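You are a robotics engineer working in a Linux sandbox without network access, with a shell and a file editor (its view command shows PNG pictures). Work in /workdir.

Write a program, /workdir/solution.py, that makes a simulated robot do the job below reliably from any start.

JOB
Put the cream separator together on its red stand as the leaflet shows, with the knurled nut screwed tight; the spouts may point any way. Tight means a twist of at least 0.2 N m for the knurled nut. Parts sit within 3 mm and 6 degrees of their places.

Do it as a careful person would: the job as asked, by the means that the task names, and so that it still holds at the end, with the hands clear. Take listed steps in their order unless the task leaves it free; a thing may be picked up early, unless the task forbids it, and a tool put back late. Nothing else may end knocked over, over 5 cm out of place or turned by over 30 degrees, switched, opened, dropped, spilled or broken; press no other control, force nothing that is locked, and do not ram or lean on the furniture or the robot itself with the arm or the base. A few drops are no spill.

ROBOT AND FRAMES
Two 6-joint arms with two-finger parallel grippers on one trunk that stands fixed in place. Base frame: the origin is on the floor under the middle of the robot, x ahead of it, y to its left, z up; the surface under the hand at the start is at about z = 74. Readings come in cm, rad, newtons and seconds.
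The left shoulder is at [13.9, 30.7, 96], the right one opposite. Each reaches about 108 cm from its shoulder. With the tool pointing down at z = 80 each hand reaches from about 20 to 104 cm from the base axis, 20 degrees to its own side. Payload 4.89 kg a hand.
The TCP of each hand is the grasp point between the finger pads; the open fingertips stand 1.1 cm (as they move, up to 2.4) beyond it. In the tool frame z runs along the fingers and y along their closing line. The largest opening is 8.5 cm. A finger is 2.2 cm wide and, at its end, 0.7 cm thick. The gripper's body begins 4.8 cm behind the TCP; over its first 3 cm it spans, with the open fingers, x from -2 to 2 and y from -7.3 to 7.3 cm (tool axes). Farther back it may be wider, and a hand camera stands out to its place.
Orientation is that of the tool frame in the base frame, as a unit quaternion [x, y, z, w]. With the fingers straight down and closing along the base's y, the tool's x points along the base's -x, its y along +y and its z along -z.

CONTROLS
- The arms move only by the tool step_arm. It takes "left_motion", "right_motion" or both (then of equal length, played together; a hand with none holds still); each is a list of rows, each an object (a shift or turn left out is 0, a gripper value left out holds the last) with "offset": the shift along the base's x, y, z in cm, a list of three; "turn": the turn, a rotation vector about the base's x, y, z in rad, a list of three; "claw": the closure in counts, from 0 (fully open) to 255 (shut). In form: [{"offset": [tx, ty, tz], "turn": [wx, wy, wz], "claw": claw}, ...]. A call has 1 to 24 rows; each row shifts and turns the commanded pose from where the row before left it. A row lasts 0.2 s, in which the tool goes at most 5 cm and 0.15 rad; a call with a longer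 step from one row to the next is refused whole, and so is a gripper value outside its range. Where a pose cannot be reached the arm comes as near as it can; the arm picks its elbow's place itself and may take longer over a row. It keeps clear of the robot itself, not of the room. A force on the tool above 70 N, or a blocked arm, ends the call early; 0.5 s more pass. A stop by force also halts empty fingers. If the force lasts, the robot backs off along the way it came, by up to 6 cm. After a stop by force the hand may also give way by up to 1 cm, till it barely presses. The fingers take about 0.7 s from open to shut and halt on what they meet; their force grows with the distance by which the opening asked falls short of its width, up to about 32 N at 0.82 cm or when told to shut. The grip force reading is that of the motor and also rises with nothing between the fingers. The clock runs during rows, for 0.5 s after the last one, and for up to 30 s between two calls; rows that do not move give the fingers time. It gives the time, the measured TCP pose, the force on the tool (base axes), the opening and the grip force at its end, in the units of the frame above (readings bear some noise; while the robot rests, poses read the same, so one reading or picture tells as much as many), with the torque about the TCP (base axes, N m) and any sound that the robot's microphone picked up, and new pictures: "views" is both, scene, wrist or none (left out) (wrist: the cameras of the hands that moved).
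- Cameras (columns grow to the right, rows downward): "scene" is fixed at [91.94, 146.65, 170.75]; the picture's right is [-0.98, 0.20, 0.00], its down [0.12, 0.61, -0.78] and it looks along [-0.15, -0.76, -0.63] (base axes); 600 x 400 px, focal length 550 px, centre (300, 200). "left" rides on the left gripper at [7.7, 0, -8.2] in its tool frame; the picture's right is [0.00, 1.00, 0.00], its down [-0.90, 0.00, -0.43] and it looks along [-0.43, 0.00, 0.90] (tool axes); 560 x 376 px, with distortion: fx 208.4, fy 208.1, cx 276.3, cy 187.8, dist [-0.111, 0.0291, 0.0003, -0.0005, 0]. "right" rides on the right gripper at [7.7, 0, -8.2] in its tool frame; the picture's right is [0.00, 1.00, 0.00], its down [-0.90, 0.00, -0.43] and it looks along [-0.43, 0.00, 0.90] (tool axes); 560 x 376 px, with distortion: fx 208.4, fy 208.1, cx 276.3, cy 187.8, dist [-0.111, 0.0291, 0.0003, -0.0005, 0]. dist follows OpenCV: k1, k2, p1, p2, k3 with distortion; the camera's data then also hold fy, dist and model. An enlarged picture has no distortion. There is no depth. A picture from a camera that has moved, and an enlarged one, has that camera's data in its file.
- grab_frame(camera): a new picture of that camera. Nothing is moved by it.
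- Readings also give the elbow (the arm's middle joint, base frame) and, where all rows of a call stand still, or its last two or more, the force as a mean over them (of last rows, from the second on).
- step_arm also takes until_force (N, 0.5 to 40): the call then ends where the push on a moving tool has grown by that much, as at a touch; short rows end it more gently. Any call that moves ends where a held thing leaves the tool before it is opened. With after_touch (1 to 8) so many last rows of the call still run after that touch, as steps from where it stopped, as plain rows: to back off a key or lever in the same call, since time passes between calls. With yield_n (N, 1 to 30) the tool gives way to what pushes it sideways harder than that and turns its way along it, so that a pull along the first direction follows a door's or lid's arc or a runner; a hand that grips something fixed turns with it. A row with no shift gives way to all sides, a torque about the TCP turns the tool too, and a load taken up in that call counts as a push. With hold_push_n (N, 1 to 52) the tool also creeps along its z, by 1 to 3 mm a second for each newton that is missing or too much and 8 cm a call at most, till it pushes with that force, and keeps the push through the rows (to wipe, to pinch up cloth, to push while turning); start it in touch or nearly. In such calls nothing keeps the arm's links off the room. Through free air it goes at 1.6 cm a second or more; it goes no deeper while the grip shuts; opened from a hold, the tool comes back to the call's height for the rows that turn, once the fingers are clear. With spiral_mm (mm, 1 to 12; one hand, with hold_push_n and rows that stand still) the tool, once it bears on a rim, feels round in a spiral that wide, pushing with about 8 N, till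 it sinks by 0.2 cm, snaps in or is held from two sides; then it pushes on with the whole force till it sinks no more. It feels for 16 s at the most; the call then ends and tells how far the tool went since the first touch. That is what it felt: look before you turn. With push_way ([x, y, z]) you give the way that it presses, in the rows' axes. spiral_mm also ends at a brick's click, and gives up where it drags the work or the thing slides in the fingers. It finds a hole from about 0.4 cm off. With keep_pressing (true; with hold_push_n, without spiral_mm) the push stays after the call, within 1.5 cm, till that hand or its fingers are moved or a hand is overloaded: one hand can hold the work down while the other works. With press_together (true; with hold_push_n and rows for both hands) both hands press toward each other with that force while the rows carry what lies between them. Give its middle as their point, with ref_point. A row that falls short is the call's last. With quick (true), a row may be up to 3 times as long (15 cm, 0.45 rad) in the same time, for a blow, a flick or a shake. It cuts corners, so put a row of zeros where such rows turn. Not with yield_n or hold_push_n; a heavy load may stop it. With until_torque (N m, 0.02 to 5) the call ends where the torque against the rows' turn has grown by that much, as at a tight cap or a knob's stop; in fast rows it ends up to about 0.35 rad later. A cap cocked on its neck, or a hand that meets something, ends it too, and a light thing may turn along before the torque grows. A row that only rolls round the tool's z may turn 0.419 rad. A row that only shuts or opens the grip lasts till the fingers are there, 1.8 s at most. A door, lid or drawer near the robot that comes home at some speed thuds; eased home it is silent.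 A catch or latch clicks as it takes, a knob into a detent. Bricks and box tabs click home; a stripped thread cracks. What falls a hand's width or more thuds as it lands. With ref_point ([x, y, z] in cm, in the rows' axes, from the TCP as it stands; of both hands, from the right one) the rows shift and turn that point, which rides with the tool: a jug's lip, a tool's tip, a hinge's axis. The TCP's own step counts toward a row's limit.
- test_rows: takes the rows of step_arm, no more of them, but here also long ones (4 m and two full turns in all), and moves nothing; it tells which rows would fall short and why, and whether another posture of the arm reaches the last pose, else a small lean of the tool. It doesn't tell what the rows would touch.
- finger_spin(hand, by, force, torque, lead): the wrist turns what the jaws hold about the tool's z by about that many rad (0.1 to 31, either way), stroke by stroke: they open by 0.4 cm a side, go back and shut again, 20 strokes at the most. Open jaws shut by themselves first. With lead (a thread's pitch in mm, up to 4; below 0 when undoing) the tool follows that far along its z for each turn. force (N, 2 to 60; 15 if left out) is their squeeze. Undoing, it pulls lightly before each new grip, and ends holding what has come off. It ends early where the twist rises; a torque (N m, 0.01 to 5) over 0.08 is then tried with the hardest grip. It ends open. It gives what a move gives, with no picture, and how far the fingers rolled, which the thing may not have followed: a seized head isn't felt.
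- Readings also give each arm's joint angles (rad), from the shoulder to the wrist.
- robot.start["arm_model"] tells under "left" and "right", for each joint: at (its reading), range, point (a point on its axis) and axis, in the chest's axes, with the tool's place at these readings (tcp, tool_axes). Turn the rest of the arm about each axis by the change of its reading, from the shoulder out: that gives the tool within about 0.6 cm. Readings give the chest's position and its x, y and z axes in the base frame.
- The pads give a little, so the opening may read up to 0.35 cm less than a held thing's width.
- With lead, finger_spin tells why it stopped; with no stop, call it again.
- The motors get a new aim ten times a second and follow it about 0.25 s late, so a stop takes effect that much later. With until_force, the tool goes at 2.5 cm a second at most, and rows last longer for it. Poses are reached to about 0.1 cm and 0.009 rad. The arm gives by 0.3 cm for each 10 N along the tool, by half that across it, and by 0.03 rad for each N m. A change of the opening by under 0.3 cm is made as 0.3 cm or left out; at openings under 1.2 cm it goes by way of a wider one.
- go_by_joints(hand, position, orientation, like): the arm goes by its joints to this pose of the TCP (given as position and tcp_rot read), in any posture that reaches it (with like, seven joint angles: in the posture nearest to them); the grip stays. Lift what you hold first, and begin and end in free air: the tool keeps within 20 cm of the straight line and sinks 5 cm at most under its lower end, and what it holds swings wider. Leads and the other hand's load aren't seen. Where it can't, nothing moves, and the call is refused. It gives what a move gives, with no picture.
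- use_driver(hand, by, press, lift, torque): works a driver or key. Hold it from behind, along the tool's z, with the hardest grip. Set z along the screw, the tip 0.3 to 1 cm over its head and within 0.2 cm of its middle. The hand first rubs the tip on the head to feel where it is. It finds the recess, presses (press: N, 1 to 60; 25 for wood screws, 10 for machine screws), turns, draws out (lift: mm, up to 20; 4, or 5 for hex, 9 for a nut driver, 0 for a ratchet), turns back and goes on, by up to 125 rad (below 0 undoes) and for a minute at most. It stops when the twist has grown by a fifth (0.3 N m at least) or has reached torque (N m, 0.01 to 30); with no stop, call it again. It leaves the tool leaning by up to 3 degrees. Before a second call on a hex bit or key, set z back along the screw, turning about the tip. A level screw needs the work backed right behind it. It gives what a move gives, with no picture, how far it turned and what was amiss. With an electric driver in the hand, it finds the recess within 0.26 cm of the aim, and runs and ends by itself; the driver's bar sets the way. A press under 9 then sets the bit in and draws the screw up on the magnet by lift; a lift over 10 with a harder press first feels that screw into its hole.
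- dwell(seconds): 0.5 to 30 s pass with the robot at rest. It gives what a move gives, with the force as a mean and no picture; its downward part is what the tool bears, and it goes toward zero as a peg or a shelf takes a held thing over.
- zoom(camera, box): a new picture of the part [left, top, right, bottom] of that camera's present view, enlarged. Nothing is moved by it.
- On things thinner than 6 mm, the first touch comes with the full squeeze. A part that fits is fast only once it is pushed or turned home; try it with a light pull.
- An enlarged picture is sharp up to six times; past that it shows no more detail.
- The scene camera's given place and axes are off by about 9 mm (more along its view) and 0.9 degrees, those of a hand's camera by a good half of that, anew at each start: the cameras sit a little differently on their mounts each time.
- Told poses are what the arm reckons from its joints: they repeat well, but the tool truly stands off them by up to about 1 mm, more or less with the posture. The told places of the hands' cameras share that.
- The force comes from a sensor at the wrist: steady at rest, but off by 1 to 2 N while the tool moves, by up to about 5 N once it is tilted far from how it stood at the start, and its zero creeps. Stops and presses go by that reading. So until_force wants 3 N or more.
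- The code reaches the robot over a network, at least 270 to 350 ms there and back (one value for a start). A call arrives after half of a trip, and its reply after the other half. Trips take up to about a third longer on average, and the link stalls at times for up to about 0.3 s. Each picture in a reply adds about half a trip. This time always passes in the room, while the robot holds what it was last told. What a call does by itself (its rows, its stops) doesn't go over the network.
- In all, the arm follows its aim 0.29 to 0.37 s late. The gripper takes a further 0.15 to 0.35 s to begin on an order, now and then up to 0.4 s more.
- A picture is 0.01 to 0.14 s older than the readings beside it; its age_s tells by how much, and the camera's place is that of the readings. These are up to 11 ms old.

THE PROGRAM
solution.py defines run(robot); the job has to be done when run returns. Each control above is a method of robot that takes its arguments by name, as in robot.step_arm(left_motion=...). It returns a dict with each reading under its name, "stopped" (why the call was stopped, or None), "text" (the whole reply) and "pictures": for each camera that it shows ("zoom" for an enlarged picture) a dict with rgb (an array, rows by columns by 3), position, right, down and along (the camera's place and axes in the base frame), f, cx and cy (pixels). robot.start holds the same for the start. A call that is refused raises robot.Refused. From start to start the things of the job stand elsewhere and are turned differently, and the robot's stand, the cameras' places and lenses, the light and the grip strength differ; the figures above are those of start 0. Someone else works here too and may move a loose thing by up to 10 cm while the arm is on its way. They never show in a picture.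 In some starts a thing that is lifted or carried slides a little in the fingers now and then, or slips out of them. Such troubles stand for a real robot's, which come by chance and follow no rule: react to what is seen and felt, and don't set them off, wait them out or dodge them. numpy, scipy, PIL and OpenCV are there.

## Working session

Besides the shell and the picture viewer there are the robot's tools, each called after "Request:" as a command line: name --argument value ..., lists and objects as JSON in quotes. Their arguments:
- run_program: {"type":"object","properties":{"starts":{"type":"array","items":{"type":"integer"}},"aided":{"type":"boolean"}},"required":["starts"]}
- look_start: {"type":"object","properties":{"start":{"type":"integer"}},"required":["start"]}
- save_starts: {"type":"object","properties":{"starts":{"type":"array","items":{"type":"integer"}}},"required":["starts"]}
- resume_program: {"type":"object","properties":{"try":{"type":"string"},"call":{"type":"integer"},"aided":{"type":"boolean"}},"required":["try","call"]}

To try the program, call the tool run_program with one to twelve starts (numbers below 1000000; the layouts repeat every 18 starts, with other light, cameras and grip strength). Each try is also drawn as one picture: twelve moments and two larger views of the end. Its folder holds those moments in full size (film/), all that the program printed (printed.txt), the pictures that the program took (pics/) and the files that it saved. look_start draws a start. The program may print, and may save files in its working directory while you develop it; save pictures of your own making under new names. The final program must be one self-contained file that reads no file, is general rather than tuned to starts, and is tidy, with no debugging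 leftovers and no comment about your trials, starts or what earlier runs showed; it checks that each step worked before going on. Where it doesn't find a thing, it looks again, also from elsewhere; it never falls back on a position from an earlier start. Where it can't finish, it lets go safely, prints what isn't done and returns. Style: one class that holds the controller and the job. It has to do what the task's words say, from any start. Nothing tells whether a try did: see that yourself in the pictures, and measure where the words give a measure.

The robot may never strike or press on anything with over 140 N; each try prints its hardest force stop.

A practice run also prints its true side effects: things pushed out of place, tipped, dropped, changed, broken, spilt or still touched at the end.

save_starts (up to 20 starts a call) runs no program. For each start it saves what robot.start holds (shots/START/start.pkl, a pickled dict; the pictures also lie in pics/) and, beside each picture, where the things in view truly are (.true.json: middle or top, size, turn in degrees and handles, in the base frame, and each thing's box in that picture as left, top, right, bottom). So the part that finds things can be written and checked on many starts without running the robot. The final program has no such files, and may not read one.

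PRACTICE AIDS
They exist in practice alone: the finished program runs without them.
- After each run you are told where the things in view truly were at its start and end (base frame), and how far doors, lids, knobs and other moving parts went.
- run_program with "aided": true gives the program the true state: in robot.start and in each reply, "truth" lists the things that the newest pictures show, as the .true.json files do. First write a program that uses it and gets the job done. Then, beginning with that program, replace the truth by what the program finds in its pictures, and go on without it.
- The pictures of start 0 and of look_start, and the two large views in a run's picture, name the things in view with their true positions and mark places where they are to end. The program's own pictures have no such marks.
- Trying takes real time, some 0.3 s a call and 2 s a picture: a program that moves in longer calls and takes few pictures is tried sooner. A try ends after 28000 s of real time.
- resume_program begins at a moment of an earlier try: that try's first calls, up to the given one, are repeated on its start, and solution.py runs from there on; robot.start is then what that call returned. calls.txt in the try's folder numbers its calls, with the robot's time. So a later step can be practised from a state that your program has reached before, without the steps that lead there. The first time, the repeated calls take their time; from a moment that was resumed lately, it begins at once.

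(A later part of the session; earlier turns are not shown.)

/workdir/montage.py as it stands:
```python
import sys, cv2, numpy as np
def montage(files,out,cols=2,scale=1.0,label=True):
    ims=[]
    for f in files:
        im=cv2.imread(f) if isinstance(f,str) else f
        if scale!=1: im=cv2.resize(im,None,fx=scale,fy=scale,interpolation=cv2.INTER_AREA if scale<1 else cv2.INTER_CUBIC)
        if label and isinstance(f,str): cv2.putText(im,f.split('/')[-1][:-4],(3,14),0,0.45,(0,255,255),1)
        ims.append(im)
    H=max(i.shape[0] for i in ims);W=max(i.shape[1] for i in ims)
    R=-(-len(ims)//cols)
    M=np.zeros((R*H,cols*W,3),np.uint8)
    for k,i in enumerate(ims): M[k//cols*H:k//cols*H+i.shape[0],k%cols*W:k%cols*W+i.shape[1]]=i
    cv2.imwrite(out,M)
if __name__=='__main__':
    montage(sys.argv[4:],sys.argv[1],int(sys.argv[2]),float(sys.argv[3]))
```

```bash
cd /workdir && cat src/b_vision.py
```

```text
    # ------------------------------------------------------------------ pictures

    def tool(self, hand=None):
        hand = hand or self.hand
        return frame(self.state[hand + '_position'],
                     Rotation.from_quat(self.state[hand + '_tcp_rot']).as_matrix())

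    def gap(self, hand=None):
        return self.state[(hand or self.hand) + '_finger_gap']

    def view_of(self, picture, camera):
        """A picture with its camera's data and the boxes of the fingers that hide part of it."""
        boxes = []
        if camera != 'scene':
            half = self.gap(camera) / 2
            tip = fingertip(2 * half)
            for side in (1, -1):
                for x, inner, outer, back, end in ((1.25, half - .12, half + 1, 4, -.15),
                                                   (1.55, half - .12, half + 2.2, 7, 2.9),
                                                   (2.1, 0, half + 4, 11, 4.9)):
                    boxes.append((self.tool(camera), (-x, side * inner, tip - back), (x, side * outer, tip - end)))
        axes = np.array([picture['right'], picture['down'], picture['along']]).T
        return SimpleNamespace(rgb=picture['rgb'], place=frame(picture['position'], axes), camera=camera,
                               focal=np.array([picture['f'], picture.get('fy', picture['f'])]),
                               centre=np.array([picture['cx'], picture['cy']]),
                               dist=picture.get('dist', (0, 0)), boxes=boxes, fields={})

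    def eye(self, view):
        """The frame of a view's camera, corrected for how the working hand's camera truly sits."""
        if view.camera != self.hand:
            return view.place
        return view.place @ frame(self.mount_error[:3], spin(self.mount_error[3:]))

    def project(self, view, points):
        eye = self.eye(view)
        local = (points - eye[:3, 3]) @ eye[:3, :3]
        flat = local[..., :2] / np.maximum(local[..., 2:], .01)
        square = np.minimum(np.square(flat).sum(-1, keepdims=True), 9)
        return view.centre + view.focal * flat * (1 + view.dist[0] * square + view.dist[1] * square ** 2)

    def zoom(self, box):
        reply = self.robot.zoom(camera=self.hand, box=[int(round(edge)) for edge in box])
        return self.view_of(reply['pictures']['zoom'], self.hand)

    def wide_view(self):
        return self.view_of(self.robot.grab_frame(camera=self.hand)['pictures'][self.hand], self.hand)

    def close_view(self, kind, pose, margin=1.):
        """An enlarged picture of the place where a part is thought to be."""
        lens = self.view_of(self.robot.start['pictures'][self.hand], self.hand)
        start = frame(self.robot.start[self.hand + '_position'],
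                      Rotation.from_quat(self.robot.start[self.hand + '_tcp_rot']).as_matrix())
        lens.place = self.tool() @ np.linalg.inv(start) @ lens.place
        angles = np.arange(12) * np.pi / 6
        points = np.vstack([circle(r + margin, z, angles) for r, z in PARTS[kind]['outline']])
        size = np.array(lens.rgb.shape[1::-1])
        pixels = np.clip(self.project(lens, carry(pose, points)), 0, size)
        half = size * max(np.max(np.ptp(pixels, axis=0) / size), 1 / 6) / 2
        middle = np.clip((pixels.min(0) + pixels.max(0)) / 2, half, size - half)
        return self.zoom([*(middle - half), *(middle + half)])

    @staticmethod
    def edge_field(rgb, blur):
        """Per pixel, the gradient's doubled direction and its energy, scaled so that faint edges have 1."""
        image = cv2.GaussianBlur(np.sqrt(rgb.astype(np.float32) + 8), (0, 0), blur)
        dx, dy = (cv2.Sobel(image, -1, *order) * (.6 * blur) for order in ((1, 0), (0, 1)))
        xx, yy, xy = (cv2.transform(product, np.ones((1, 3))) for product in (dx * dx, dy * dy, dx * dy))
        return np.dstack([xx - yy, 2 * xy, xx + yy])

    def edges_at(self, view, pixels, normals, blur):
        """How well edges at these pixels agree with these normals (-1 to 1), and how strong they are."""
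        if blur not in view.fields:
            view.fields[blur] = self.edge_field(view.rgb, blur)
        spots = np.clip(pixels, -9, 9999).astype(np.float32)
        values = cv2.remap(view.fields[blur], spots, None, cv2.INTER_LINEAR)
        x, y = normals[..., 0], normals[..., 1]
        across = values[..., 0] * (x * x - y * y) + values[..., 1] * 2 * x * y
        return across / (values[..., 2] + 1), across + values[..., 2]

    @staticmethod
    def section(kind):
        """A part's section as a mask of 50 pixels per cm, a little shrunk."""
        mask = np.zeros((600, 600), np.uint8)
        cv2.fillPoly(mask, [np.int32(np.round(np.array(PARTS[kind]['outline']) * 50))], 1)
        return cv2.erode(mask, np.ones((5, 5), np.uint8)) > 0

    def in_sight(self, view, points, bodies=()):
        """Which points lie in the picture, hidden by neither fingers, leaflet nor these (kind, frame)."""
        pixels = self.project(view, points)
        seen = ((pixels > 3) & (pixels < np.array(view.rgb.shape[1::-1]) - 4)).all(-1)
        eye = self.eye(view)[None, :3, 3]
        boxes = list(view.boxes)
        if self.leaflet is not None:
            sheet = self.leaflet @ frame([0, 0, 0], spin([-np.arctan2(*LEAFLET[1:]), 0, 0]))
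            boxes.append((sheet, (-LEAFLET[0], 0, 0), (LEAFLET[0], 1, np.hypot(*LEAFLET[1:]))))
        for place, *corners in boxes:
            back = np.linalg.inv(place)
            origin = carry(back, eye)
            reach = (np.array(corners)[:, None] - origin) / (carry(back, points) - origin + 1e-9)
            enter, leave = reach.min(0).max(-1), reach.max(0).min(-1)
            seen &= (enter > leave) | (enter > 1) | (leave < 0)
        for kind, place in bodies:
            back = np.linalg.inv(place)
            local, origin = carry(back, points)[:, None], carry(back, eye)[0]
            levels = np.arange(.05, extent(kind)[1], .1)
            share = (levels - local[..., 2]) / (origin[2] - local[..., 2])
            radii = norm(local[..., :2] + share[..., None] * (origin[:2] - local[..., :2]))
            solid = self.sections[kind][np.int32(levels * 50), np.int32(np.minimum(radii * 50, 599))]
            seen &= ~(solid & (share > 0)).any(1)
        return seen

    def normals(self, view, points, tangents):
        along = unit(self.project(view, points + .01 * tangents) - self.project(view, points))
        return along[..., ::-1] * (1, -1)

    def contour(self, kind, pose, view, others=()):
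        """The points of a part's rims and side lines that a view sees (in its frame), and their normals."""
        points, tangents = [], []
        for radius, height in PARTS[kind]['rims']:
            angles = np.linspace(0, 2 * np.pi, int(40 * np.sqrt(radius)), endpoint=False)
            points.append(circle(radius, height, angles))
            tangents.append(circle(1, 0, angles + np.pi / 2))
        x, y, _ = carry(np.linalg.inv(pose), self.eye(view)[None, :3, 3])[0]
        outline = PARTS[kind]['outline']
        for (radius, low), (next_radius, high) in zip(outline, outline[1:]):
            if radius == next_radius < .8 * np.hypot(x, y) and high - low > 1:
                for side in (1, -1):
                    angle = np.arctan2(y, x) + side * np.arccos(radius / np.hypot(x, y))
                    points.append(circle(radius, np.arange(low + .2, high - .1, .3), angle))
                    tangents.append(np.tile(UP, (len(points[-1]), 1)))
        points, tangents = np.vstack(points), np.vstack(tangents)
        seen = self.in_sight(view, carry(pose, points), [(kind, pose), *others])
        return points[seen], self.normals(view, carry(pose, points[seen]), tangents[seen] @ pose[:3, :3].T)

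    def match(self, kind, pose, view, width, others=()):
        """Contour points, the edge pixels found within this many pixels of them, and their normals."""
        points, normals = self.contour(kind, pose, view, others)
        if len(points) == 0:
            return points, normals, normals
        steps = np.arange(-width, width + .01, .25)
        line = self.project(view, carry(pose, points))[:, None] + normals[:, None] * steps[:, None]
        agreement, strength = self.edges_at(view, line, normals[:, None], 1.)
        peak = np.zeros(strength.shape, bool)
        peak[:, 1:-1] = (strength[:, 1:-1] >= strength[:, :-2]) & (strength[:, 1:-1] > strength[:, 2:])
        worth = peak * (agreement > .3) * np.abs(strength) ** .25 * np.exp(-(steps / width) ** 2)
        found = worth.max(1) > 0
        return points[found], line[np.arange(len(line)), worth.argmax(1)][found], normals[found]

    def misfit(self, pose, views, matches):
        """Distances in pixels between contour and edges, softened for outliers and weighed as 25 readings."""
        misses = np.concatenate([((self.project(view, carry(pose, points)) - pixels) * normals).sum(-1)
                                 for view, (points, pixels, normals) in zip(views, matches)]) / .6
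        return np.sign(misses) * np.sqrt(np.log1p(misses ** 2) * 25 * len(views) / max(len(misses), 50))

    def fit(self, kind, pose, views, spread, axes=None, others=(), tries=2500):
        """The frame that lays a part's contour on the edges in these views, and how well (0 to 1).

        spread gives the likely shifts and turns from pose, along and about the given axes.
        """
        spread = np.array(spread) + 1e-4
        axes = frame(pose[:3, 3] + UP * extent(kind)[1] / 2) if axes is None else axes
        inner = np.linalg.inv(axes) @ pose

        def moved(change):
            change = change * spread
            return axes @ frame(change[..., :3], spin(change[..., 3:])) @ inner

        def scores(poses, blur, thin):
            total, count = np.zeros(len(poses)), 0
            for view in views:
                points, normals = (array[::thin] for array in self.contour(kind, poses[0], view, others))
                if len(points):
                    total += self.edges_at(view, self.project(view, carry(poses, points)), normals, blur)[0].sum(1)
                    count += len(points)
            return total / max(count, 60 / thin)

        best = np.zeros((1, 6))
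        for scale, blur, count in ((1, 3., tries), (.3, 2., tries // 2), (.1, 1., tries // 3)):
            noise = self.random.normal(size=(count, 6)) * self.random.choice([.4, 1, 1.6], (count, 1))
            changes = np.vstack([best, best[self.random.integers(len(best), size=count)] + scale * noise])
            worth = scores(moved(changes), blur, 2) - .015 * norm(changes)
            best = changes[np.argsort(-worth)[:10]]
        change = best[0]
        for width in (4, 2.5, 2):
            matches = [self.match(kind, moved(change), view, width, others) for view in views]
            change = least_squares(lambda x: np.r_[self.misfit(moved(x), views, matches), x], change,
                                   max_nfev=12).x
        return moved(change), scores(moved(change[None]), 1., 1)[0]

    # ------------------------------------------------------------------ finding things

    def from_above(self, view, middle, step, cells):
        """A view redrawn on a level square round a point, rows along y, and where it is valid."""
        def grid(count):
            line = (np.arange(count) + .5 - count / 2) * step * cells / count
            return middle + np.stack(np.broadcast_arrays(line[None], line[:, None], 0), -1)
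        coarse = grid(cells // 4)
        pixels = np.clip(self.project(view, coarse), -99, 9999).astype(np.float32)
        image = cv2.remap(view.rgb, cv2.resize(pixels, (cells, cells)), None, cv2.INTER_CUBIC)
        valid = np.uint8(self.in_sight(view, coarse.reshape(-1, 3)).reshape(coarse.shape[:2]))
        valid = cv2.erode(valid, np.ones((3, 3), np.uint8), borderValue=0)
        return image, cv2.resize(np.float32(valid), (cells, cells))

    def spot_stand(self, views):
        """Where the views show a red disc of the stand's size and height, and how clearly."""
        middle, step, cells = np.array([70, 0, self.table + 7.5]), .5, 320
        distance = np.hypot(*np.mgrid[-22:23, -22:23]) * step
        disc, ring = distance < 5.6, (distance > 8) & (distance < 11)
        total = 0
        for view in views:
            image, valid = self.from_above(view, middle, step, cells)
            red, green, blue = np.moveaxis(np.float32(image), -1, 0)
            mask = valid * ((red + 4 > 2.1 * (green + 4)) & (red > 1.5 * blue) & (red > 40))
            total = total + cv2.filter2D(mask, -1, disc / disc.sum() - .5 * ring / ring.sum())
        cell = np.array(np.unravel_index(total.argmax(), total.shape))[::-1]
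        return np.r_[middle[:2] + (cell + .5 - cells / 2) * step, self.table], total.max()

    def calibrate(self, views):
        """Fits the hand camera's seat and the stand's place together to several views of the stand."""
        stand = self.stack[0]
        poses = [self.fit('stand', stand.pose, [view], (1, 1, .5, 0, 0, 0)) for view in views]
        good = [(view, pose) for view, (pose, quality) in zip(views, poses) if quality > .4]
        if len(good) < 3:
            return False
        views, poses = zip(*good)
        guess = np.r_[np.zeros(6), stand.pose[:2, 3], TABLE]
        spread = np.r_[.4, .4, .4, .01, .01, .01, 9, 9, .05]
        change = np.zeros(9)

        def apply(x):
            values = guess + x * spread
            self.mount_error, stand.pose, self.table = values[:6], frame(values[6:]), values[8]

        def residuals(x):
            apply(x)
            return np.r_[self.misfit(stand.pose, views, matches), x]

        centres = [self.project(view, carry(pose, circle(5, 8.8, np.arange(4) * np.pi / 2))) for view, pose in good]

        def rough(x):
            apply(x)
            marks = carry(stand.pose, circle(5, 8.8, np.arange(4) * np.pi / 2))
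            return np.r_[np.ravel([self.project(view, marks) - pixels for view, pixels in zip(views, centres)]), x]

        change = least_squares(rough, change, loss='soft_l1').x
        for width in (4, 2.5, 2):
            apply(change)
            matches = [self.match('stand', stand.pose, view, width) for view in views]
            change = least_squares(residuals, change, max_nfev=20).x
        apply(change)
        return self.fit('stand', stand.pose, views, np.zeros(6), tries=9)[1] > .4

    def find_leaflet(self, views):
        """Finds the leaflet by its four edges. Its frame lies in the middle of its lower edge, y backward."""
        half, back, high = LEAFLET
        corners = np.array([(-half, 0, 0), (half, 0, 0), (half, back, high), (-half, back, high), (-half, 0, 0)])
        shares = (np.arange(14)[:, None, None] + .5) / 14
        points = (corners[:-1] + shares * np.diff(corners, axis=0)).reshape(-1, 3)
        tangents = np.tile(unit(np.diff(corners, axis=0)), (14, 1))

        def frames(guesses):
            return self.stack[0].pose @ turned(guesses[:, 0]) @ frame(np.c_[guesses[:, 1:], np.zeros(len(guesses))])

        guesses = np.array(list(itertools.product(np.arange(0, 2 * np.pi, .07), np.arange(-12, 13, 3.),
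                                                  np.arange(8, 21, 1.5))))
        for blur, scale, keep in ((3., 1, 60), (2., .5, 30), (2., .25, 10), (1., .12, 5), (1., 0, 1)):
            places = frames(guesses)
            spots, ways = carry(places, points), tangents @ np.swapaxes(places[:, :3, :3], 1, 2)
            worth = sum(self.edges_at(view, self.project(view, spots), self.normals(view, spots, ways),
                                      blur)[0].mean(1) for view in views)
            best = np.repeat(guesses[np.argsort(-worth)[:keep]], 1500 // keep, 0)
            guesses = best + scale * self.random.normal(size=best.shape) * (.04, 2, 1)
        self.leaflet = frames(guesses[:1])[0]
        return worth.max()

    def candidates(self, views, wanted):
        """Likely (score, kind, foot) for each wanted (kind, rest height), by voting for circles."""
        step, cells = .16, 800
        middle = np.r_[self.stack[0].pose[:2, 3], self.table + 3]
        waves = np.fft.fftfreq(cells)[None] + 1j * np.fft.fftfreq(cells)[:, None]
        rings = np.int32(np.abs(waves[:, :cells // 2 + 1]) * 4000 + .5)
        votes = {want: np.zeros((cells, cells), np.float32) for want in wanted}
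        weights = {want: np.full((cells, cells), .6, np.float32) for want in wanted}
        for view in views:
            image, valid = self.from_above(view, middle, step, cells)
            field = self.edge_field(image, 1.)
            field = field[..., :2] / (field[..., 2:] + 1) * valid[..., None]
            twist = np.exp(2j * np.angle(waves[:, :cells // 2 + 1]))
            spectrum = np.fft.rfft2(field[..., 0]) * twist.real + np.fft.rfft2(field[..., 1]) * twist.imag
            eye = self.eye(view)[:3, 3] - middle
            nadir = eye[:2] / step + cells / 2 - .5
            for kind, rest in wanted:
                rims = [rim for rim in PARTS[kind]['rims'] if rim[1] > 0] + PARTS[kind].get('cues', [])
                for radius, height in rims:
                    scale = eye[2] / (eye[2] - (rest + height - 3))
                    size = radius * scale / step
                    kernel = -jv(2, np.arange(3000) / 4000 * 2 * np.pi * size)
                    vote = np.float32(np.fft.irfft2(spectrum * kernel[rings]))
                    cover = cv2.blur(valid, (int(2 * size) | 1,) * 2)
                    share = np.sqrt(radius) / np.sqrt([r for r, _ in rims]).sum()
                    shift = np.c_[np.eye(2) / scale, nadir * (1 - 1 / scale)]
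                    votes[kind, rest] += share * cv2.warpAffine(vote, shift, (cells, cells))
                    weights[kind, rest] += share * cv2.warpAffine(cover, shift, (cells, cells))
        found = []
        for kind, rest in wanted:
            worth = np.float32(votes[kind, rest] / weights[kind, rest])
            for _ in range(ORDER.count(kind) + 4):
                _, score, _, cell = cv2.minMaxLoc(worth)
                cv2.circle(worth, cell, 12, 0, -1)
                place = middle[:2] + (np.array(cell) + .5 - cells / 2) * step
                found.append((score, kind, np.r_[place, self.table + rest]))
        return sorted(found, key=lambda entry: -entry[0])

    def colours(self, view, points, bodies=()):
        """The logarithmic colours, as in TINTS, at points of a view; not a number where it can't see."""
        pixels = np.float32(np.clip(self.project(view, points), -9, 9999))
        red, green, blue = np.log(cv2.remap(view.rgb, pixels[None], None, cv2.INTER_LINEAR)[0] + 8.).T
        return np.where(self.in_sight(view, points, bodies)[:, None], np.c_[red - green, blue - green, green], np.nan)

    def tint_match(self, kind, pose, views):
        """From 0 to 1, how well the colour at a place suits a kind of part."""
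        radius, height, tint = TINTS[kind]
        angles = np.arange(24) * np.pi / 12
        around = np.r_[pose[:2, 3], self.table] + circle(extent(kind)[0] + 2, 0, angles)
        found = []
        for view in views:
            own, ground = (self.colours(view, points, [(kind, pose)])
                           for points in (carry(pose, circle(radius, height, angles)), around))
            if min(np.isfinite(own).sum(), np.isfinite(ground).sum()) > 15:
                found.append(np.nanmedian(own, 0) - np.nanmedian(ground, 0))
        if not found:
            return .5
        return np.exp(-.5 * np.square((np.mean(found, 0) - tint) / (.2, .33, .65)).sum())

    def with_heading(self, kind, pose, views):
        """The part's frame with its x along a spout's pipe, or along the rails that bear the ring."""
        if 'pipe' in PARTS[kind]:
            height, length = PARTS[kind]['pipe']
            angles = np.arange(72) * np.pi / 36
            points = carry(pose, circle(np.linspace(6.5, length - .5, 6), height, angles[:, None]).reshape(-1, 3))
            worth = 0
            for view in views:
                hue = self.colours(view, points, [(kind, pose)])[:, :2] @ TINTS[kind][2][:2]
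                if np.isfinite(hue).any():
                    worth = worth + np.nan_to_num(np.clip(hue - np.nanmedian(hue), 0, .3)).reshape(72, -1).sum(1)
            return pose @ turned(angles[np.argmax(worth)])
        if kind == 'rubber ring':
            inside = np.hypot(*np.mgrid[:64, :64] - 31.5) < 28
            total = np.zeros(2)
            for view in views:
                image, valid = self.from_above(view, pose[:3, 3], .1, 64)
                field = self.edge_field(image, 1.5)
                total += (field[..., :2] / (field[..., 2:] + 3) * valid[..., None])[inside].sum(0)
            return frame(pose[:3, 3]) @ turned(np.arctan2(total[1], total[0]) / 2 + np.pi / 2)
        return pose

    def crowded(self, kind, foot):
        """Whether a part here would overlap the leaflet or a thing that is known."""
        along, behind, _ = carry(np.linalg.inv(self.leaflet), foot[None])[0]
        return (abs(along) < LEAFLET[0] and 0 < behind < 25) or any(
            norm(thing.pose[:2, 3] - foot[:2]) < .85 * (extent(kind)[0] + extent(thing.kind)[0])
            for thing in self.stack[:1] + self.waiting)

    def missing(self):
        """The kinds of the parts that are neither fitted nor known to be waiting somewhere."""
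        kinds = ORDER[len(self.stack) - 1:]
        for thing in self.waiting:
            kinds.remove(thing.kind)
        return kinds

    def recognise(self, views, fallen=False):
        """Adds the missing parts that these views show to the waiting ones."""
        wanted = [(kind, rest) for kind in dict.fromkeys(self.missing())
                  for rest in {PARTS[kind]['rest'], 0 if fallen else PARTS[kind]['rest']}]
        scored = []
        for vote, kind, foot in self.candidates(views, wanted):
            near = sorted((view for view in views if self.in_sight(view, foot[None] + UP * extent(kind)[1])[0]),
                          key=lambda view: norm(self.eye(view)[:2, 3] - foot[:2]) / view.focal[0])[:3]
            if vote > .2 and near and not self.crowded(kind, foot):
                pose, quality = self.fit(kind, frame(foot), near, (.15, .15, 0, 0, 0, 0), tries=30)
                scored.append((quality * (.3 + .7 * self.tint_match(kind, pose, near)), kind, pose, near))
        for score, kind, pose, near in sorted(scored, key=lambda entry: -entry[0]):
            if score > .4 and kind in self.missing() and not self.crowded(kind, pose[:3, 3]):
                self.waiting.append(SimpleNamespace(kind=kind, pose=self.with_heading(kind, pose, near), score=score))
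```

```bash
cd /workdir && cat dev.py plan.py build.sh ed.py; ls runs | tail -30
```

```text
# ===== development wrapper (not part of the final program) =====
import pickle, time, traceback, os
np.set_printoptions(precision=2, suppress=True, linewidth=200)
exec(open('/workdir/plan.py').read())
LOG = open('log.txt', 'w')
class Counted:
    def __init__(s, robot): s.r = robot; s.start = robot.start; s.Refused = robot.Refused; s.n = 0; s.truth = None
    def __getattr__(s, name):
        def call(**k):
            s.n += 1; r = getattr(s.r, name)(**k)
            if r.get('truth'): s.truth = r['truth']
            return r
        return call
class Dev(Assembler):
    def say(s, *a): print(f"{s.robot.n:3d} {s.state['time_s']:5.0f}", *a, file=LOG, flush=True)
    def true(s, kind, p):
        T = [t for t in s.robot.truth or [] if t['name'] == kind]
        if not T: return ''
        t = min(T, key=lambda t: np.hypot(t['centre'][0] - p[0], t['centre'][1] - p[1]) + abs(t['foot_top_z'][0] - p[2]))
        a = np.radians(t['yaw']); c = np.array(t['centre'][:2]) - ((t['size'][0] - 11.15) / 2 * np.array([np.cos(a), np.sin(a)]) if 'spout' in kind else 0)
        return f"TRUE {c} {t['foot_top_z']} tilt {t['tilt']} yaw {t['yaw']}"
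    def view_of(s, picture, camera):
        v = super().view_of(picture, camera); v.n = s.robot.n; return v
    def fit(s, kind, pose, views, spread, axes=None, others=(), tries=2500):
        P, q = super().fit(kind, pose, views, spread, axes, others, tries)
        if tries > 100:
            d = P[:3, 3] - pose[:3, 3]
            s.say('   fit', kind, f'q{q:.2f}', P[:3, 3], 'd', d, 'tilt', np.degrees(swing(P[:3, 2])[:2]).round(1), s.true(kind, P[:3, 3]))
            s.fits.append(dict(n=s.robot.n, kind=kind, pose=pose, P=P, q=q, spread=spread, axes=axes, others=others, cal=s.mount_error, tool=s.tool(), gap=s.gap(),
                               views=[{k: v for k, v in vars(w).items() if k != 'fields'} for w in views]))
            v = views[0]; im = v.rgb[:, :, ::-1].copy()
            for u in s.project(v, carry(P, s.contour(kind, P, v, others)[0])): cv2.circle(im, (int(round(u[0])), int(round(u[1]))), 1, (0, 255, 0), -1)
            cv2.imwrite(f"f{s.robot.n:03d}_{kind.replace(' ', '')[:9]}.png", im)
        return P, q
    def play(s, rows, hand=None, **o):
        h = hand or s.hand; r = super().play(rows, hand, **o)
        if r or o or (rows and 'claw' in rows[0] and len(rows) == 1):
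            s.say('   play', h[0], len(rows), *[f'{k[6:]}={v}' for k, v in o.items()], s.tool(h)[:3, 3], 'F', *s.state[h + '_wrist_force'], 'T', *s.state[h + '_torque'], 'gap', s.gap(h), '| STOP ' + r[11:55] if r else '')
        for line in s.state.get('text', '').split('\n') if rows else []:
            if 'sound' in line.lower() or 'heard' in line.lower() or 'short' in line.lower(): s.say('   text', line[:200])
        return r
    def recognise(s, views, fallen=False):
        n = len(s.waiting); super().recognise(views, fallen)
        s.say('recognise', '|'.join(f'{t.kind[:8]} {t.score:.2f} {t.pose[0,3]:.1f},{t.pose[1,3]:.1f}' for t in s.waiting[n:]), 'MISSING', s.missing())
        s.seen.append([{k: v for k, v in vars(w).items() if k != 'fields'} for w in views])
    def calibrate(s, views):
        r = super().calibrate(views); s.say('calibrate', r, s.stack[0].pose[:3, 3], s.mount_error * [1, 1, 1, 57, 57, 57]); return r
    def with_heading(s, kind, pose, views):
        P = super().with_heading(kind, pose, views)
        if 'pipe' in PARTS[kind] or 'ring' in kind: s.say('   heading', kind, round(np.degrees(np.arctan2(P[1, 0], P[0, 0]))), s.true(kind, P[:3, 3])[-9:])
        return P
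    def shows_rubber(s, view, pose):
        s.say('   redness', s.colours(view, carry(pose, circle(3.57, .3, np.arange(12) * np.pi / 6)), s.bodies()[1:2])[:, 0], 'steel', s.colours(view, carry(pose, circle(2.6, .6, np.arange(6) * np.pi / 3)), s.bodies()[1:2])[:, 0])
        return super().shows_rubber(view, pose)
    def find_leaflet(s, views):
        r = super().find_leaflet(views); s.say('leaflet', round(r, 2), s.leaflet[:2, 3], np.degrees(np.arctan2(*s.leaflet[1::-1, 0])).round(1)); return r
    def plan_grip(s, thing):
        g = super().plan_grip(thing); s.say('  grip', thing.kind, s.poses_of((thing.pose @ g)[None], s.hand)[0]); return g
    def lower(s, d, f):
        r = super().lower(d, f); s.say('  lowered', r, 'foot over table %.2f' % ((s.tool() @ s.held.grip)[2, 3] - s.table), 'seat %.2f' % (s.seat_of(s.held.kind)[2, 3] - s.table)); return r
    def inspect(s, thing, lifted=0.):
        r = super().inspect(thing, lifted); s.say('  inspect', thing.kind, r, 'miss', thing.pose[:3, 3] - s.seat_of(thing.kind)[:3, 3]); return r
    def save(s, name):
        pickle.dump({k: v for k, v in vars(s).items() if k not in ('robot', 'state', 'sections', 'fits', 'seen') and not callable(v)}, open(f'state{s.robot.n + s.base:03d}_{name}.pkl', 'wb'))
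    def add(s, kind):
        if s.skip: s.skip -= 1; return
        global SLACK
        if s.only is not None:
            if kind not in s.only: return
            s.only.remove(kind)
        s.say('ADD', kind); s.save(kind.replace(' ', '')); SLACK = SLACKS.get(kind, .25); super().add(kind)
    def tighten(s):
        if s.stack[-1].kind != 'knurled nut' or s.no_tighten: return
        s.say('TIGHTEN'); s.save('tighten'); super().tighten()
    def missing(s):
        kinds = list(FULL)
        for t in s.stack[1:] + s.waiting: kinds.remove(t.kind)
        return kinds
    def survey(s):
        if not RESUME: return super().survey()
        vars(s).update({k: v for k, v in pickle.load(open(RESUME, 'rb')).items() if k not in ('skip', 'no_tighten', 'base', 'only')})
        s.skip = len(s.stack) - 1; s.base = int(os.path.basename(RESUME)[5:8]); s.no_tighten = 'tighten' not in RESUME and 'knurled nut' in [t.kind for t in s.stack]
FULL = list(ORDER)
_print = print
def run(robot):
    global print
    which = None
    for n in range(18):
        if np.allclose(pickle.load(open(f'/workdir/shots/{n}/start.pkl', 'rb'))['pictures']['scene']['position'], robot.start['pictures'].get('scene', {}).get('position', 0), atol=.02): which = n
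    d = Dev(Counted(robot)); d.fits = []; d.seen = []; d.skip = 0; d.base = 0; d.no_tighten = False; d.only = None
    tweak(which, d)
    def both(*a, **k):
        _print(*a, **k)
        if 'file' not in k: d.say('PRINT', *a)
    print = both
    try: d.run()
    except Exception: d.say(traceback.format_exc())
    d.save('end'); d.say('END')
    pickle.dump(d.fits, open('fits.pkl', 'wb')); pickle.dump(d.seen, open('seen.pkl', 'wb'))
    _print(' ' * 1500)
RESUME = None
SLACKS = {'tap plug': 1.5}
TOP = ['skim milk spout', 'cream spout', 'float chamber', 'float', 'milk tank', 'tap plug']
def tweak(which, d):
    take0 = d.take
    def take(thing):
        take0(thing)
        if thing.kind == 'skim milk spout':
            for k in range(4):
                r = d.robot.dwell(seconds=1.5); d.state = r; P = d.tool() @ thing.grip; d.close_view(thing.kind, P, 1.5)
                d.say('   HOLD', r[d.hand + '_wrist_force'], r[d.hand + '_torque'], r[d.hand + '_grip_force'], d.gap(), d.true(thing.kind, P[:3, 3]))
    if which in (0, 8, 9, 10): d.only = list(TOP); d.take = take
    if which == 9: PARTS['skim milk spout'].update(grip=(4.3, 5.2, 6.4, 2.55, 3.6), drop=1.3)
    if which == 10: PARTS['skim milk spout'].update(grip=(5.22, 5.45, 7.08, .7, 1.4))
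    if which in (1, 5, 4): d.only = ['bowl bottom', 'rubber ring', 'bowl hood', 'knurled nut']
    if which == 1:
        def twist_home(angle, idle):
            for k in range(16):
                d.play(d.roll_rows(.12, .06)); d.say('   TW', k, idle, d.state[d.hand + '_torque'], d.state[d.helper + '_torque'], d.state[d.helper + '_wrist_force'], d.state[d.hand + '_grip_force'])
                if k in (5, 10, 15):
                    r = d.robot.dwell(seconds=2); d.close_view('bowl hood', d.stack[-1].pose, 4)
                    d.say('   rest', r[d.hand + '_torque'], [(t['name'], t['yaw']) for t in d.robot.truth if t['name'] in ('bowl bottom', 'bowl hood', 'knurled nut')])
            d.play([{'claw': d.counts(3.8)}])
            r = d.robot.finger_spin(hand=d.hand, by=2, force=30, torque=.4, lead=1.5); d.state = r; d.say(r['text'][:600])
            return True
        d.twist_home = twist_home
    if which == 7:
        d.only = TOP[1:]; PARTS['cream spout']['onto'] = 'stand'
        for k in TOP[1:]: PARTS[k]['seat'] -= 6.25
    if which == 3:
        d.only = []; survey0 = d.survey
        def survey():
            survey0()
            blue = [t for t in d.waiting if t.kind == TOP[0]]
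            for x, back in ((-17, 12.5), (10, 12.5)):
                p = carry(d.leaflet, np.array([[x, back, 27.3]]))[0]
                home = p[:2] - d.shoulder(d.hand)[:2]
                d.travel(tool_frames(np.r_[p + (0, 0, 6), np.arctan2(home[1], home[0]) + 1.57, 0, 0]), gap=0)
                d.wide_view()
                d.play(d.rows_by(-6 * UP, .25), until_force=4); d.say('TOUCH', p, d.tool()[:3, 3], d.state['text'][:300])
                d.wide_view()
                d.play(d.rows_by(8 * UP, 2))
            p = carry(d.leaflet, np.array([[0, 12.5 * .85, 27.3 * .85]]))[0]; n = d.leaflet[:3, 1]
            g = tool_frames(np.r_[p - 4 * n + 2.4 * UP, np.arctan2(d.leaflet[1, 0], d.leaflet[0, 0]) - np.pi, 0, 0])
            d.play(d.rows_to(frame(12 * UP) @ g)); d.play(d.rows_by(-12 * UP, 1), until_force=4)
            d.play(d.rows_by(6 * n, .25), until_force=8); d.say('PUSH', p, d.tool()[:3, 3], d.state['text'][:300]); d.wide_view()
            d.play(d.rows_by(-5 * n + 14 * UP, 2))
            for t in blue:
                for dist in (22, 30):
                    v = d.look_at(t.pose[:3, 3] + 3 * UP, dist); d.locate(t, v, 1); t.pose = d.with_heading(t.kind, t.pose, v)
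        d.survey = survey
#!/bin/sh
cd /workdir; cat src/*.py > sep.py
if [ "$1" = final ]; then cp sep.py solution.py; else cat sep.py dev.py > solution.py; fi
python3 -m py_compile solution.py
def sub(p,*pairs):
    s=open(p).read()
    for a,b in zip(pairs[::2],pairs[1::2]):
        assert s.count(a)==1,(p,a,s.count(a))
        s=s.replace(a,b)
    open(p,'w').write(s)
def block(p,start,end,new):
    s=open(p).read(); i=s.index(start); j=s.index(end,i) if end else len(s); open(p,'w').write(s[:i]+new+s[j:])
002_start1
003_start4
004_start0
005_start0
006_start0
007_start0
008_start0
009_start0
009_start13
009_start15
009_start2
009_start3
009_start7
010_start0
010_start1
010_start5
010_start8
011_start0
011_start1
011_start10
011_start11
011_start12
011_start13
011_start3
011_start4
011_start5
011_start7
011_start8
011_start9
```

```bash
cd /workdir && ls start0 start0/pics runs/011_start11 | head -60; for s in 0 8 11 12 13 7; do echo == $s; sed -n '/ADD tap plug/,$p' runs/011_start$s/log.txt | cut -c1-230 | head -24; done
```

```text
runs/011_start11:
calls.txt
f018_stand.png
f032_bowlbotto.png
f038_bowlbotto.png
f043_bowlbotto.png
f045_rubberrin.png
f051_rubberrin.png
f057_rubberrin.png
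f059_skimmingd.png
f065_skimmingd.png
f070_skimmingd.png
f072_skimmingd.png
f078_skimmingd.png
f082_skimmingd.png
f084_skimmingd.png
f090_skimmingd.png
f094_skimmingd.png
f096_skimmingd.png
f102_skimmingd.png
f107_skimmingd.png
f109_skimmingd.png
f115_skimmingd.png
f120_skimmingd.png
f122_neckeddis.png
f128_neckeddis.png
f133_neckeddis.png
f135_bowlhood.png
f142_bowlhood.png
f147_bowlhood.png
f150_bowlhood.png
f152_knurlednu.png
f159_knurlednu.png
f163_knurlednu.png
f201_knurlednu.png
f205_skimmilks.png
f208_skimmilks.png
f214_skimmilks.png
f219_skimmilks.png
f222_creamspou.png
f224_creamspou.png
f230_creamspou.png
f235_creamspou.png
f237_floatcham.png
f243_floatcham.png
f248_floatcham.png
f250_float.png
f257_float.png
f262_float.png
f264_milktank.png
f270_milktank.png
f275_milktank.png
f277_tapplug.png
f284_tapplug.png
f287_tapplug.png
film
film.png
fits.pkl
log.txt
pics
== 0
107   213 ADD tap plug
107   213   grip tap plug [49.77  0.17 84.92 -0.52 -0.    0.  ]
109   217    fit tap plug q0.77 [49.98  0.23 74.79] d [ 0.21  0.05 -0.  ] tilt [-0.  0.] TRUE [49.9  0.2] [74.8, 84.3] tilt 0 yaw -109.0
111   222    play l 4 force=8 [49.96  0.24 84.96] F -0.3 0.3 0.3 T -0.03 -0.05 0.02 gap 4.01 
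112   224    play l 1 [49.97  0.24 84.97] F -0.3 0.7 0.4 T -0.04 -0.06 0.02 gap 1.8 
115   231    fit tap plug q0.70 [ 69.62  33.05 105.51] d [-0.18  0.06  0.03] tilt [-0.3  0.9] TRUE [69.7 33. ] [105.4, 115.0] tilt 1 yaw -108.0
118   238    play l 19 force=5 [ 69.67  32.93 108.28] F 0.0 0.2 0.8 T -0.08 0.01 0.0 gap 1.8 | STOP row 9 (left hand): the force on the tool cha
118   238   lowered True foot over table 24.15 seat 21.70
120   240    fit tap plug q0.72 [ 69.73  33.   105.39] d [ 0.03 -0.04 -0.02] tilt [ 0.1 -0.3] TRUE [69.7 32.9] [105.4, 114.9] tilt 1 yaw -108.0
123   247    play l 19 force=5 [ 69.66  32.91 107.9 ] F 0.1 -0.4 0.8 T 0.0 -0.05 0.0 gap 1.8 | STOP row 9 (left hand): the force on the tool cha
123   247   lowered True foot over table 23.75 seat 21.70
125   249    fit tap plug q0.70 [ 69.62  33.12 105.42] d [-0.02  0.06 -0.  ] tilt [0.2 0.4] TRUE [69.6 33. ] [105.4, 114.9] tilt 0 yaw -109.0
128   256    play l 20 force=5 [ 69.74  32.84 107.86] F 0.1 0.8 -2.2 T -0.11 0.01 -0.01 gap 1.8 | STOP row 10 (left hand): the force on the tool ch
128   256   lowered True foot over table 23.71 seat 21.70
130   258    fit tap plug q0.68 [ 69.77  33.02 105.51] d [-0.08  0.05 -0.01] tilt [0.4 0.1] TRUE [69.8 32.9] [105.5, 115.0] tilt 1 yaw -109.0
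133   265    play l 19 force=5 [ 69.62  32.98 107.86] F -0.2 0.3 -1.5 T -0.05 -0.01 0.0 gap 1.8 | STOP row 9 (left hand): the force on the tool cha
133   265   lowered True foot over table 23.70 seat 21.70
135   267    fit tap plug q0.72 [ 69.69  33.02 105.6 ] d [ 0.05 -0.05  0.13] tilt [-0.1 -0.6] TRUE [69.6 33. ] [105.5, 115.1] tilt 1 yaw -109.0
138   274    play l 19 force=5 [ 69.64  32.85 107.87] F -0.2 0.5 -2.3 T -0.06 -0.03 0.0 gap 1.8 | STOP row 9 (left hand): the force on the tool cha
138   274   lowered True foot over table 23.84 seat 21.70
140   276    fit tap plug q0.71 [ 69.59  32.99 105.42] d [-0.04  0.08 -0.05] tilt [0.2 0.6] TRUE [69.6 32.9] [105.4, 114.9] tilt 0 yaw -109.0
143   283    play l 20 force=5 [ 69.89  33.01 107.86] F -0.1 0.4 -1.6 T -0.08 0.03 0.0 gap 1.8 | STOP row 10 (left hand): the force on the tool ch
143   283   lowered True foot over table 23.78 seat 21.70
145   285    fit tap plug q0.68 [ 69.91  33.05 105.44] d [-0.03 -0.08 -0.03] tilt [-0.2  0.3] TRUE [69.9 33. ] [105.4, 114.9] tilt 0 yaw -109.0
== 8
365   669 ADD tap plug
365   669   grip tap plug [49.9   0.33 84.92 -0.26 -0.    0.  ]
367   673    fit tap plug q0.83 [49.94  0.39 74.8 ] d [0.05 0.05 0.  ] tilt [-0.  0.] TRUE [49.8  0.4] [74.8, 84.3] tilt 0 yaw -121.0
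369   678    play l 4 force=8 [49.9   0.37 84.84] F 0.1 0.1 0.6 T -0.02 0.01 0.01 gap 4.0 
370   680    play l 1 [49.9   0.36 84.85] F 0.0 0.1 0.3 T -0.04 0.02 0.01 gap 1.79 
373   687    fit tap plug q0.67 [ 69.67  32.92 105.58] d [-0.14  0.04  0.07] tilt [0.6 0.5] TRUE [69.7 32.9] [105.5, 115.0] tilt 0 yaw -121.0
376   695    play l 20 force=5 [ 69.72  32.94 107.79] F 0.2 0.8 1.3 T -0.1 0.07 0.01 gap 1.79 | STOP row 10 (left hand): the force on the tool ch
376   695   lowered True foot over table 23.82 seat 21.70
378   697    fit tap plug q0.69 [ 70.11  32.73 105.6 ] d [ 0.33 -0.16  0.11] tilt [-1.2 -2.9] TRUE [69.7 32.9] [105.4, 114.9] tilt 1 yaw -121.0
381   704    play l 20 force=5 [ 69.96  32.98 107.87] F 0.3 0.4 -1.8 T -0.03 0.02 0.0 gap 1.79 | STOP row 10 (left hand): the force on the tool ch
381   704   lowered True foot over table 24.00 seat 21.70
383   706    fit tap plug q0.68 [ 69.76  32.93 105.59] d [-0.    0.01 -0.  ] tilt [-0.2 -0. ] TRUE [69.6 33. ] [105.4, 115.0] tilt 3 yaw -121.0
386   713    play l 20 force=5 [ 70.    32.86 107.86] F -0.2 -0.2 -0.6 T -0.01 -0.02 0.02 gap 1.79 | STOP row 10 (left hand): the force on the tool ch
386   713   lowered True foot over table 23.99 seat 21.70
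388   715    fit tap plug q0.68 [ 69.75  32.88 105.51] d [ 0.02 -0.03  0.  ] tilt [-0.2  0.3] TRUE [69.6 32.9] [105.3, 114.9] tilt 4 yaw -121.0
391   723    play l 20 force=5 [ 69.73  32.92 107.85] F -0.3 0.2 -1.7 T -0.06 -0.08 0.02 gap 1.79 | STOP row 10 (left hand): the force on the tool ch
391   723   lowered True foot over table 23.98 seat 21.70
393   724    fit tap plug q0.70 [ 69.55  32.96 105.57] d [-0.04 -0.02  0.  ] tilt [-0.2  0.1] TRUE [69.4 33. ] [105.3, 114.9] tilt 4 yaw -121.0
396   732    play l 20 force=5 [ 69.87  32.77 107.84] F 0.4 0.4 -1.4 T -0.07 0.04 0.02 gap 1.79 | STOP row 10 (left hand): the force on the tool ch
396   732   lowered True foot over table 23.98 seat 21.70
398   734    fit tap plug q0.72 [ 69.68  32.85 105.53] d [ 0.05 -0.01  0.  ] tilt [ 0.2 -0.3] TRUE [69.5 32.9] [105.3, 114.9] tilt 4 yaw -121.0
401   741    play l 20 force=5 [ 70.1   33.   107.86] F 0.2 0.3 -0.5 T -0.07 -0.04 0.01 gap 1.79 | STOP row 10 (left hand): the force on the tool ch
401   741   lowered True foot over table 24.00 seat 21.70
403   743    fit tap plug q0.69 [ 69.88  33.1  105.51] d [-0.07  0.02 -0.02] tilt [0.4 0.6] TRUE [69.7 33.1] [105.3, 114.9] tilt 4 yaw -121.0
== 11
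275   658 ADD tap plug
275   658   grip tap plug [50.81 -5.82 84.93  0.   -0.   -0.  ]
277   662    fit tap plug q0.76 [50.79 -5.81 74.8 ] d [-0.03  0.01 -0.  ] tilt [-0.  0.] TRUE [50.8 -5.8] [74.8, 84.3] tilt 0 yaw -173.0
279   667    play l 4 force=8 [50.69 -5.8  84.94] F 0.4 0.5 1.0 T -0.08 0.06 0.02 gap 4.0 
280   669    play l 1 [50.69 -5.8  84.94] F 0.5 0.3 1.1 T -0.04 0.08 0.02 gap 1.78 
284   678    fit tap plug q0.74 [ 69.52  32.86 105.66] d [-0.09 -0.01  0.11] tilt [-0.   0.2] TRUE [69.7 32.8] [105.6, 115.1] tilt 0 yaw -173.0
285   684    play l 20 force=5 [ 69.52  32.89 106.44] F 0.9 0.5 2.0 T -0.07 0.13 -0.01 gap 1.78 | STOP row 14 (left hand): the force on the tool ch
285   684   lowered True foot over table 22.40 seat 21.70
287   686    fit tap plug q0.68 [69.57 32.89 96.3 ] d [0.03 0.02 0.59] tilt [-0.1  0.8] TRUE [69.7 32.8] [96.3, 105.8] tilt 0 yaw -173.0
287   686   inspect tap plug True miss [0.03 0.02 0.59]
287   686 PRINT The separator is put together.
287   686 END
== 12
475   981 ADD tap plug
475   981   grip tap plug [50.66 -0.14 84.91 -0.   -0.    0.  ]
477   985    fit tap plug q0.81 [50.77 -0.09 74.81] d [0.11 0.05 0.02] tilt [-0.  0.] TRUE [50.7 -0.1] [74.8, 84.3] tilt 0 yaw -132.0
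479   990    play l 4 force=8 [50.76 -0.07 84.93] F 1.0 -0.3 0.0 T 0.04 0.15 0.01 gap 4.0 
480   992    play l 1 [50.81 -0.07 84.92] F 0.5 0.0 -0.3 T 0.01 0.09 0.02 gap 1.8 
483  1000    fit tap plug q0.70 [ 69.63  32.86 105.54] d [-0.27 -0.   -0.03] tilt [-0.5  0.9] TRUE [69.7 32.9] [105.4, 114.9] tilt 0 yaw -132.0
486  1007    play l 20 force=5 [ 69.93  32.8  107.08] F 1.2 -0.6 -0.4 T 0.05 0.1 0.02 gap 1.8 | STOP row 11 (left hand): the force on the tool ch
486  1007   lowered True foot over table 22.93 seat 21.70
488  1010    fit tap plug q0.55 [70.02 32.88 96.16] d [ 0.17 -0.02  0.47] tilt [0.2 1.7] TRUE [69.9 32.8] [96.9, 106.5] tilt 1 yaw -133.0
490  1012    fit tap plug q0.43 [70.12 33.   95.87] d [0.26 0.09 0.18] tilt [ 1.  -0.1] TRUE [69.9 32.8] [96.9, 106.5] tilt 1 yaw -133.0
490  1012    fit tap plug q0.75 [69.95 32.7  96.93] d [ 0.09 -0.2   0.24] tilt [-1.  -0.2] TRUE [69.9 32.8] [96.9, 106.5] tilt 1 yaw -133.0
490  1012   inspect tap plug True miss [ 0.09 -0.2   1.24]
490  1012 PRINT The separator is put together.
490  1012 END
== 13
262   618 ADD tap plug
262   618   grip tap plug [45.88 -1.78 84.93 -0.52  0.   -0.  ]
264   622    fit tap plug q0.78 [45.98 -1.86 74.8 ] d [ 0.1  -0.08 -0.  ] tilt [-0.  0.] TRUE [45.8 -1.9] [74.8, 84.3] tilt 0 yaw -139.0
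266   627    play l 4 force=8 [45.96 -1.86 84.95] F 0.7 -1.3 0.3 T 0.21 0.11 0.0 gap 3.99 
267   629    play l 1 [45.96 -1.85 84.95] F 0.3 -1.4 0.5 T 0.24 0.05 0.0 gap 1.82 
271   638    fit tap plug q0.70 [ 69.36  33.08 105.64] d [-0.3   0.14  0.04] tilt [0.  2.1] TRUE [69.5 32.9] [105.5, 115.1] tilt 1 yaw -139.0
274   645    play l 20 force=5 [ 69.72  32.88 107.18] F 0.7 -2.1 1.2 T 0.28 0.11 0.01 gap 1.82 | STOP row 11 (left hand): the force on the tool ch
274   645   lowered True foot over table 23.06 seat 21.70
276   647    fit tap plug q0.58 [69.85 32.92 96.23] d [ 0.13 -0.08  0.52] tilt [1.1 1.9] TRUE [69.7 32.9] [97.0, 106.5] tilt 1 yaw -139.0
278   650    fit tap plug q0.48 [69.92 32.91 95.9 ] d [ 0.21 -0.09  0.2 ] tilt [-0.2  0.4] TRUE [69.7 32.9] [97.0, 106.5] tilt 1 yaw -139.0
278   650    fit tap plug q0.71 [69.8  32.91 97.02] d [ 0.08 -0.09  0.32] tilt [-0.5 -0.3] TRUE [69.7 32.9] [97.0, 106.5] tilt 1 yaw -139.0
278   650   inspect tap plug True miss [ 0.08 -0.09  1.32]
278   650 PRINT The separator is put together.
278   650 END
== 7
 79   149 ADD tap plug
 79   149   grip tap plug [ 31.93 -31.28  84.92   2.36  -0.     0.  ]
 81   153    fit tap plug q0.67 [ 31.88 -31.22  74.81] d [-0.05  0.06  0.01] tilt [-0.  0.] TRUE [ 31.8 -31.2] [74.8, 84.3] tilt 0 yaw 159.0
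 83   158    play r 4 force=8 [ 31.89 -31.21  84.97] F -0.6 -0.7 1.4 T 0.06 -0.08 0.01 gap 4.0 
 84   160    play r 1 [ 31.89 -31.21  84.87] F -0.5 -0.5 1.2 T 0.01 -0.03 0.0 gap 1.8 
 87   167    fit tap plug q0.76 [ 72.59 -26.13  99.26] d [ 0.05 -0.08  0.15] tilt [-0.7  0.3] TRUE [ 72.5 -26.1] [99.2, 108.7] tilt 0 yaw 159.0
 89   173    play r 19 force=5 [ 72.37 -26.06 101.32] F -0.1 -1.1 0.5 T 0.07 0.0 0.0 gap 1.8 | STOP row 9 (right hand): the force on the tool ch
 89   173   lowered True foot over table 17.31 seat 15.45
 91   175    fit tap plug q0.66 [ 72.43 -26.05  99.09] d [0.02 0.01 0.  ] tilt [-0.2  0.1] TRUE [ 72.4 -26. ] [99.0, 108.6] tilt 0 yaw 159.0
 94   182    play r 19 force=5 [ 72.44 -26.14 101.33] F -0.6 -0.8 -2.9 T 0.1 -0.08 0.01 gap 1.8 | STOP row 9 (right hand): the force on the tool ch
 94   182   lowered True foot over table 17.32 seat 15.45
 96   184    fit tap plug q0.64 [ 72.48 -26.07  99.05] d [ 0.    0.02 -0.  ] tilt [-0.   0.1] TRUE [ 72.4 -26.1] [99.0, 108.5] tilt 1 yaw 159.0
 98   190    play r 19 force=5 [ 72.55 -26.11 101.33] F -0.7 -1.0 -1.6 T 0.1 -0.12 0.04 gap 1.8 | STOP row 9 (right hand): the force on the tool ch
 98   190   lowered True foot over table 17.32 seat 15.45
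100   192    fit tap plug q0.65 [ 72.67 -26.04  99.05] d [ 0.   -0.02  0.  ] tilt [-0.2 -0.1] TRUE [ 72.6 -26. ] [99.0, 108.5] tilt 1 yaw 159.0
102   198    play r 19 force=5 [ 72.39 -25.94 101.32] F -0.1 -0.9 -1.2 T 0.11 -0.01 0.04 gap 1.8 | STOP row 9 (right hand): the force on the tool ch
102   198   lowered True foot over table 17.32 seat 15.45
104   200    fit tap plug q0.65 [ 72.43 -25.93  99.09] d [0.01 0.02 0.08] tilt [-0.2  0.1] TRUE [ 72.4 -25.9] [99.0, 108.6] tilt 1 yaw 159.0
107   207    play r 19 force=5 [ 72.33 -26.16 101.3 ] F 0.1 -1.4 -1.7 T 0.18 -0.01 0.04 gap 1.8 | STOP row 9 (right hand): the force on the tool ch
107   207   lowered True foot over table 17.38 seat 15.45
109   209    fit tap plug q0.65 [ 72.4  -26.17  99.02] d [ 0.02 -0.02 -0.07] tilt [-0.2 -0. ] TRUE [ 72.3 -26.1] [98.9, 108.5] tilt 1 yaw 159.0
112   217    play r 19 force=5 [ 72.64 -25.95 101.32] F -1.0 -0.9 -2.1 T 0.09 -0.15 0.04 gap 1.8 | STOP row 9 (right hand): the force on the tool ch
112   217   lowered True foot over table 17.32 seat 15.45
114   218    fit tap plug q0.67 [ 72.69 -25.83  99.07] d [ 0.03  0.01 -0.02] tilt [0.4 0.1] TRUE [ 72.6 -25.8] [99.0, 108.6] tilt 1 yaw 159.0
```

View /workdir/start0/pics/000_scene.png

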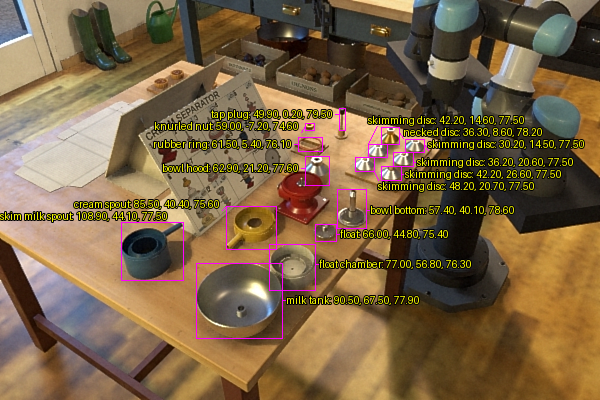

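```bash
cd /workdir && ls runs/011_start11/pics | tail -12; cat runs/011_start11/calls.txt | tail -16 | cut -c1-150; python3 montage.py /tmp/m.png 2 1 runs/011_start11/f277_tapplug.png runs/011_start11/f284_tapplug.png runs/011_start11/f287_tapplug.png runs/011_start11/f275_milktank.png; ls /workdir/*.png
```

```text
308_zoom.json
308_zoom.png
314_zoom.json
314_zoom.png
320_zoom.json
320_zoom.png
322_zoom.json
322_zoom.png
329_zoom.json
329_zoom.png
332_zoom.json
332_zoom.png
272 651.4 s step_arm
273 655.2 s step_arm
274 657.6 s step_arm
275 658.0 s zoom
276 661.8 s step_arm
277 662.2 s zoom
278 663.7 s step_arm
279 667.1 s step_arm
280 668.9 s step_arm
281 670.8 s step_arm
282 676.8 s step_arm
283 678.0 s step_arm
284 678.3 s zoom
285 684.0 s step_arm
286 686.4 s step_arm
287 686.8 s zoomls: cannot access '/workdir/*.png': No such file or directory
```

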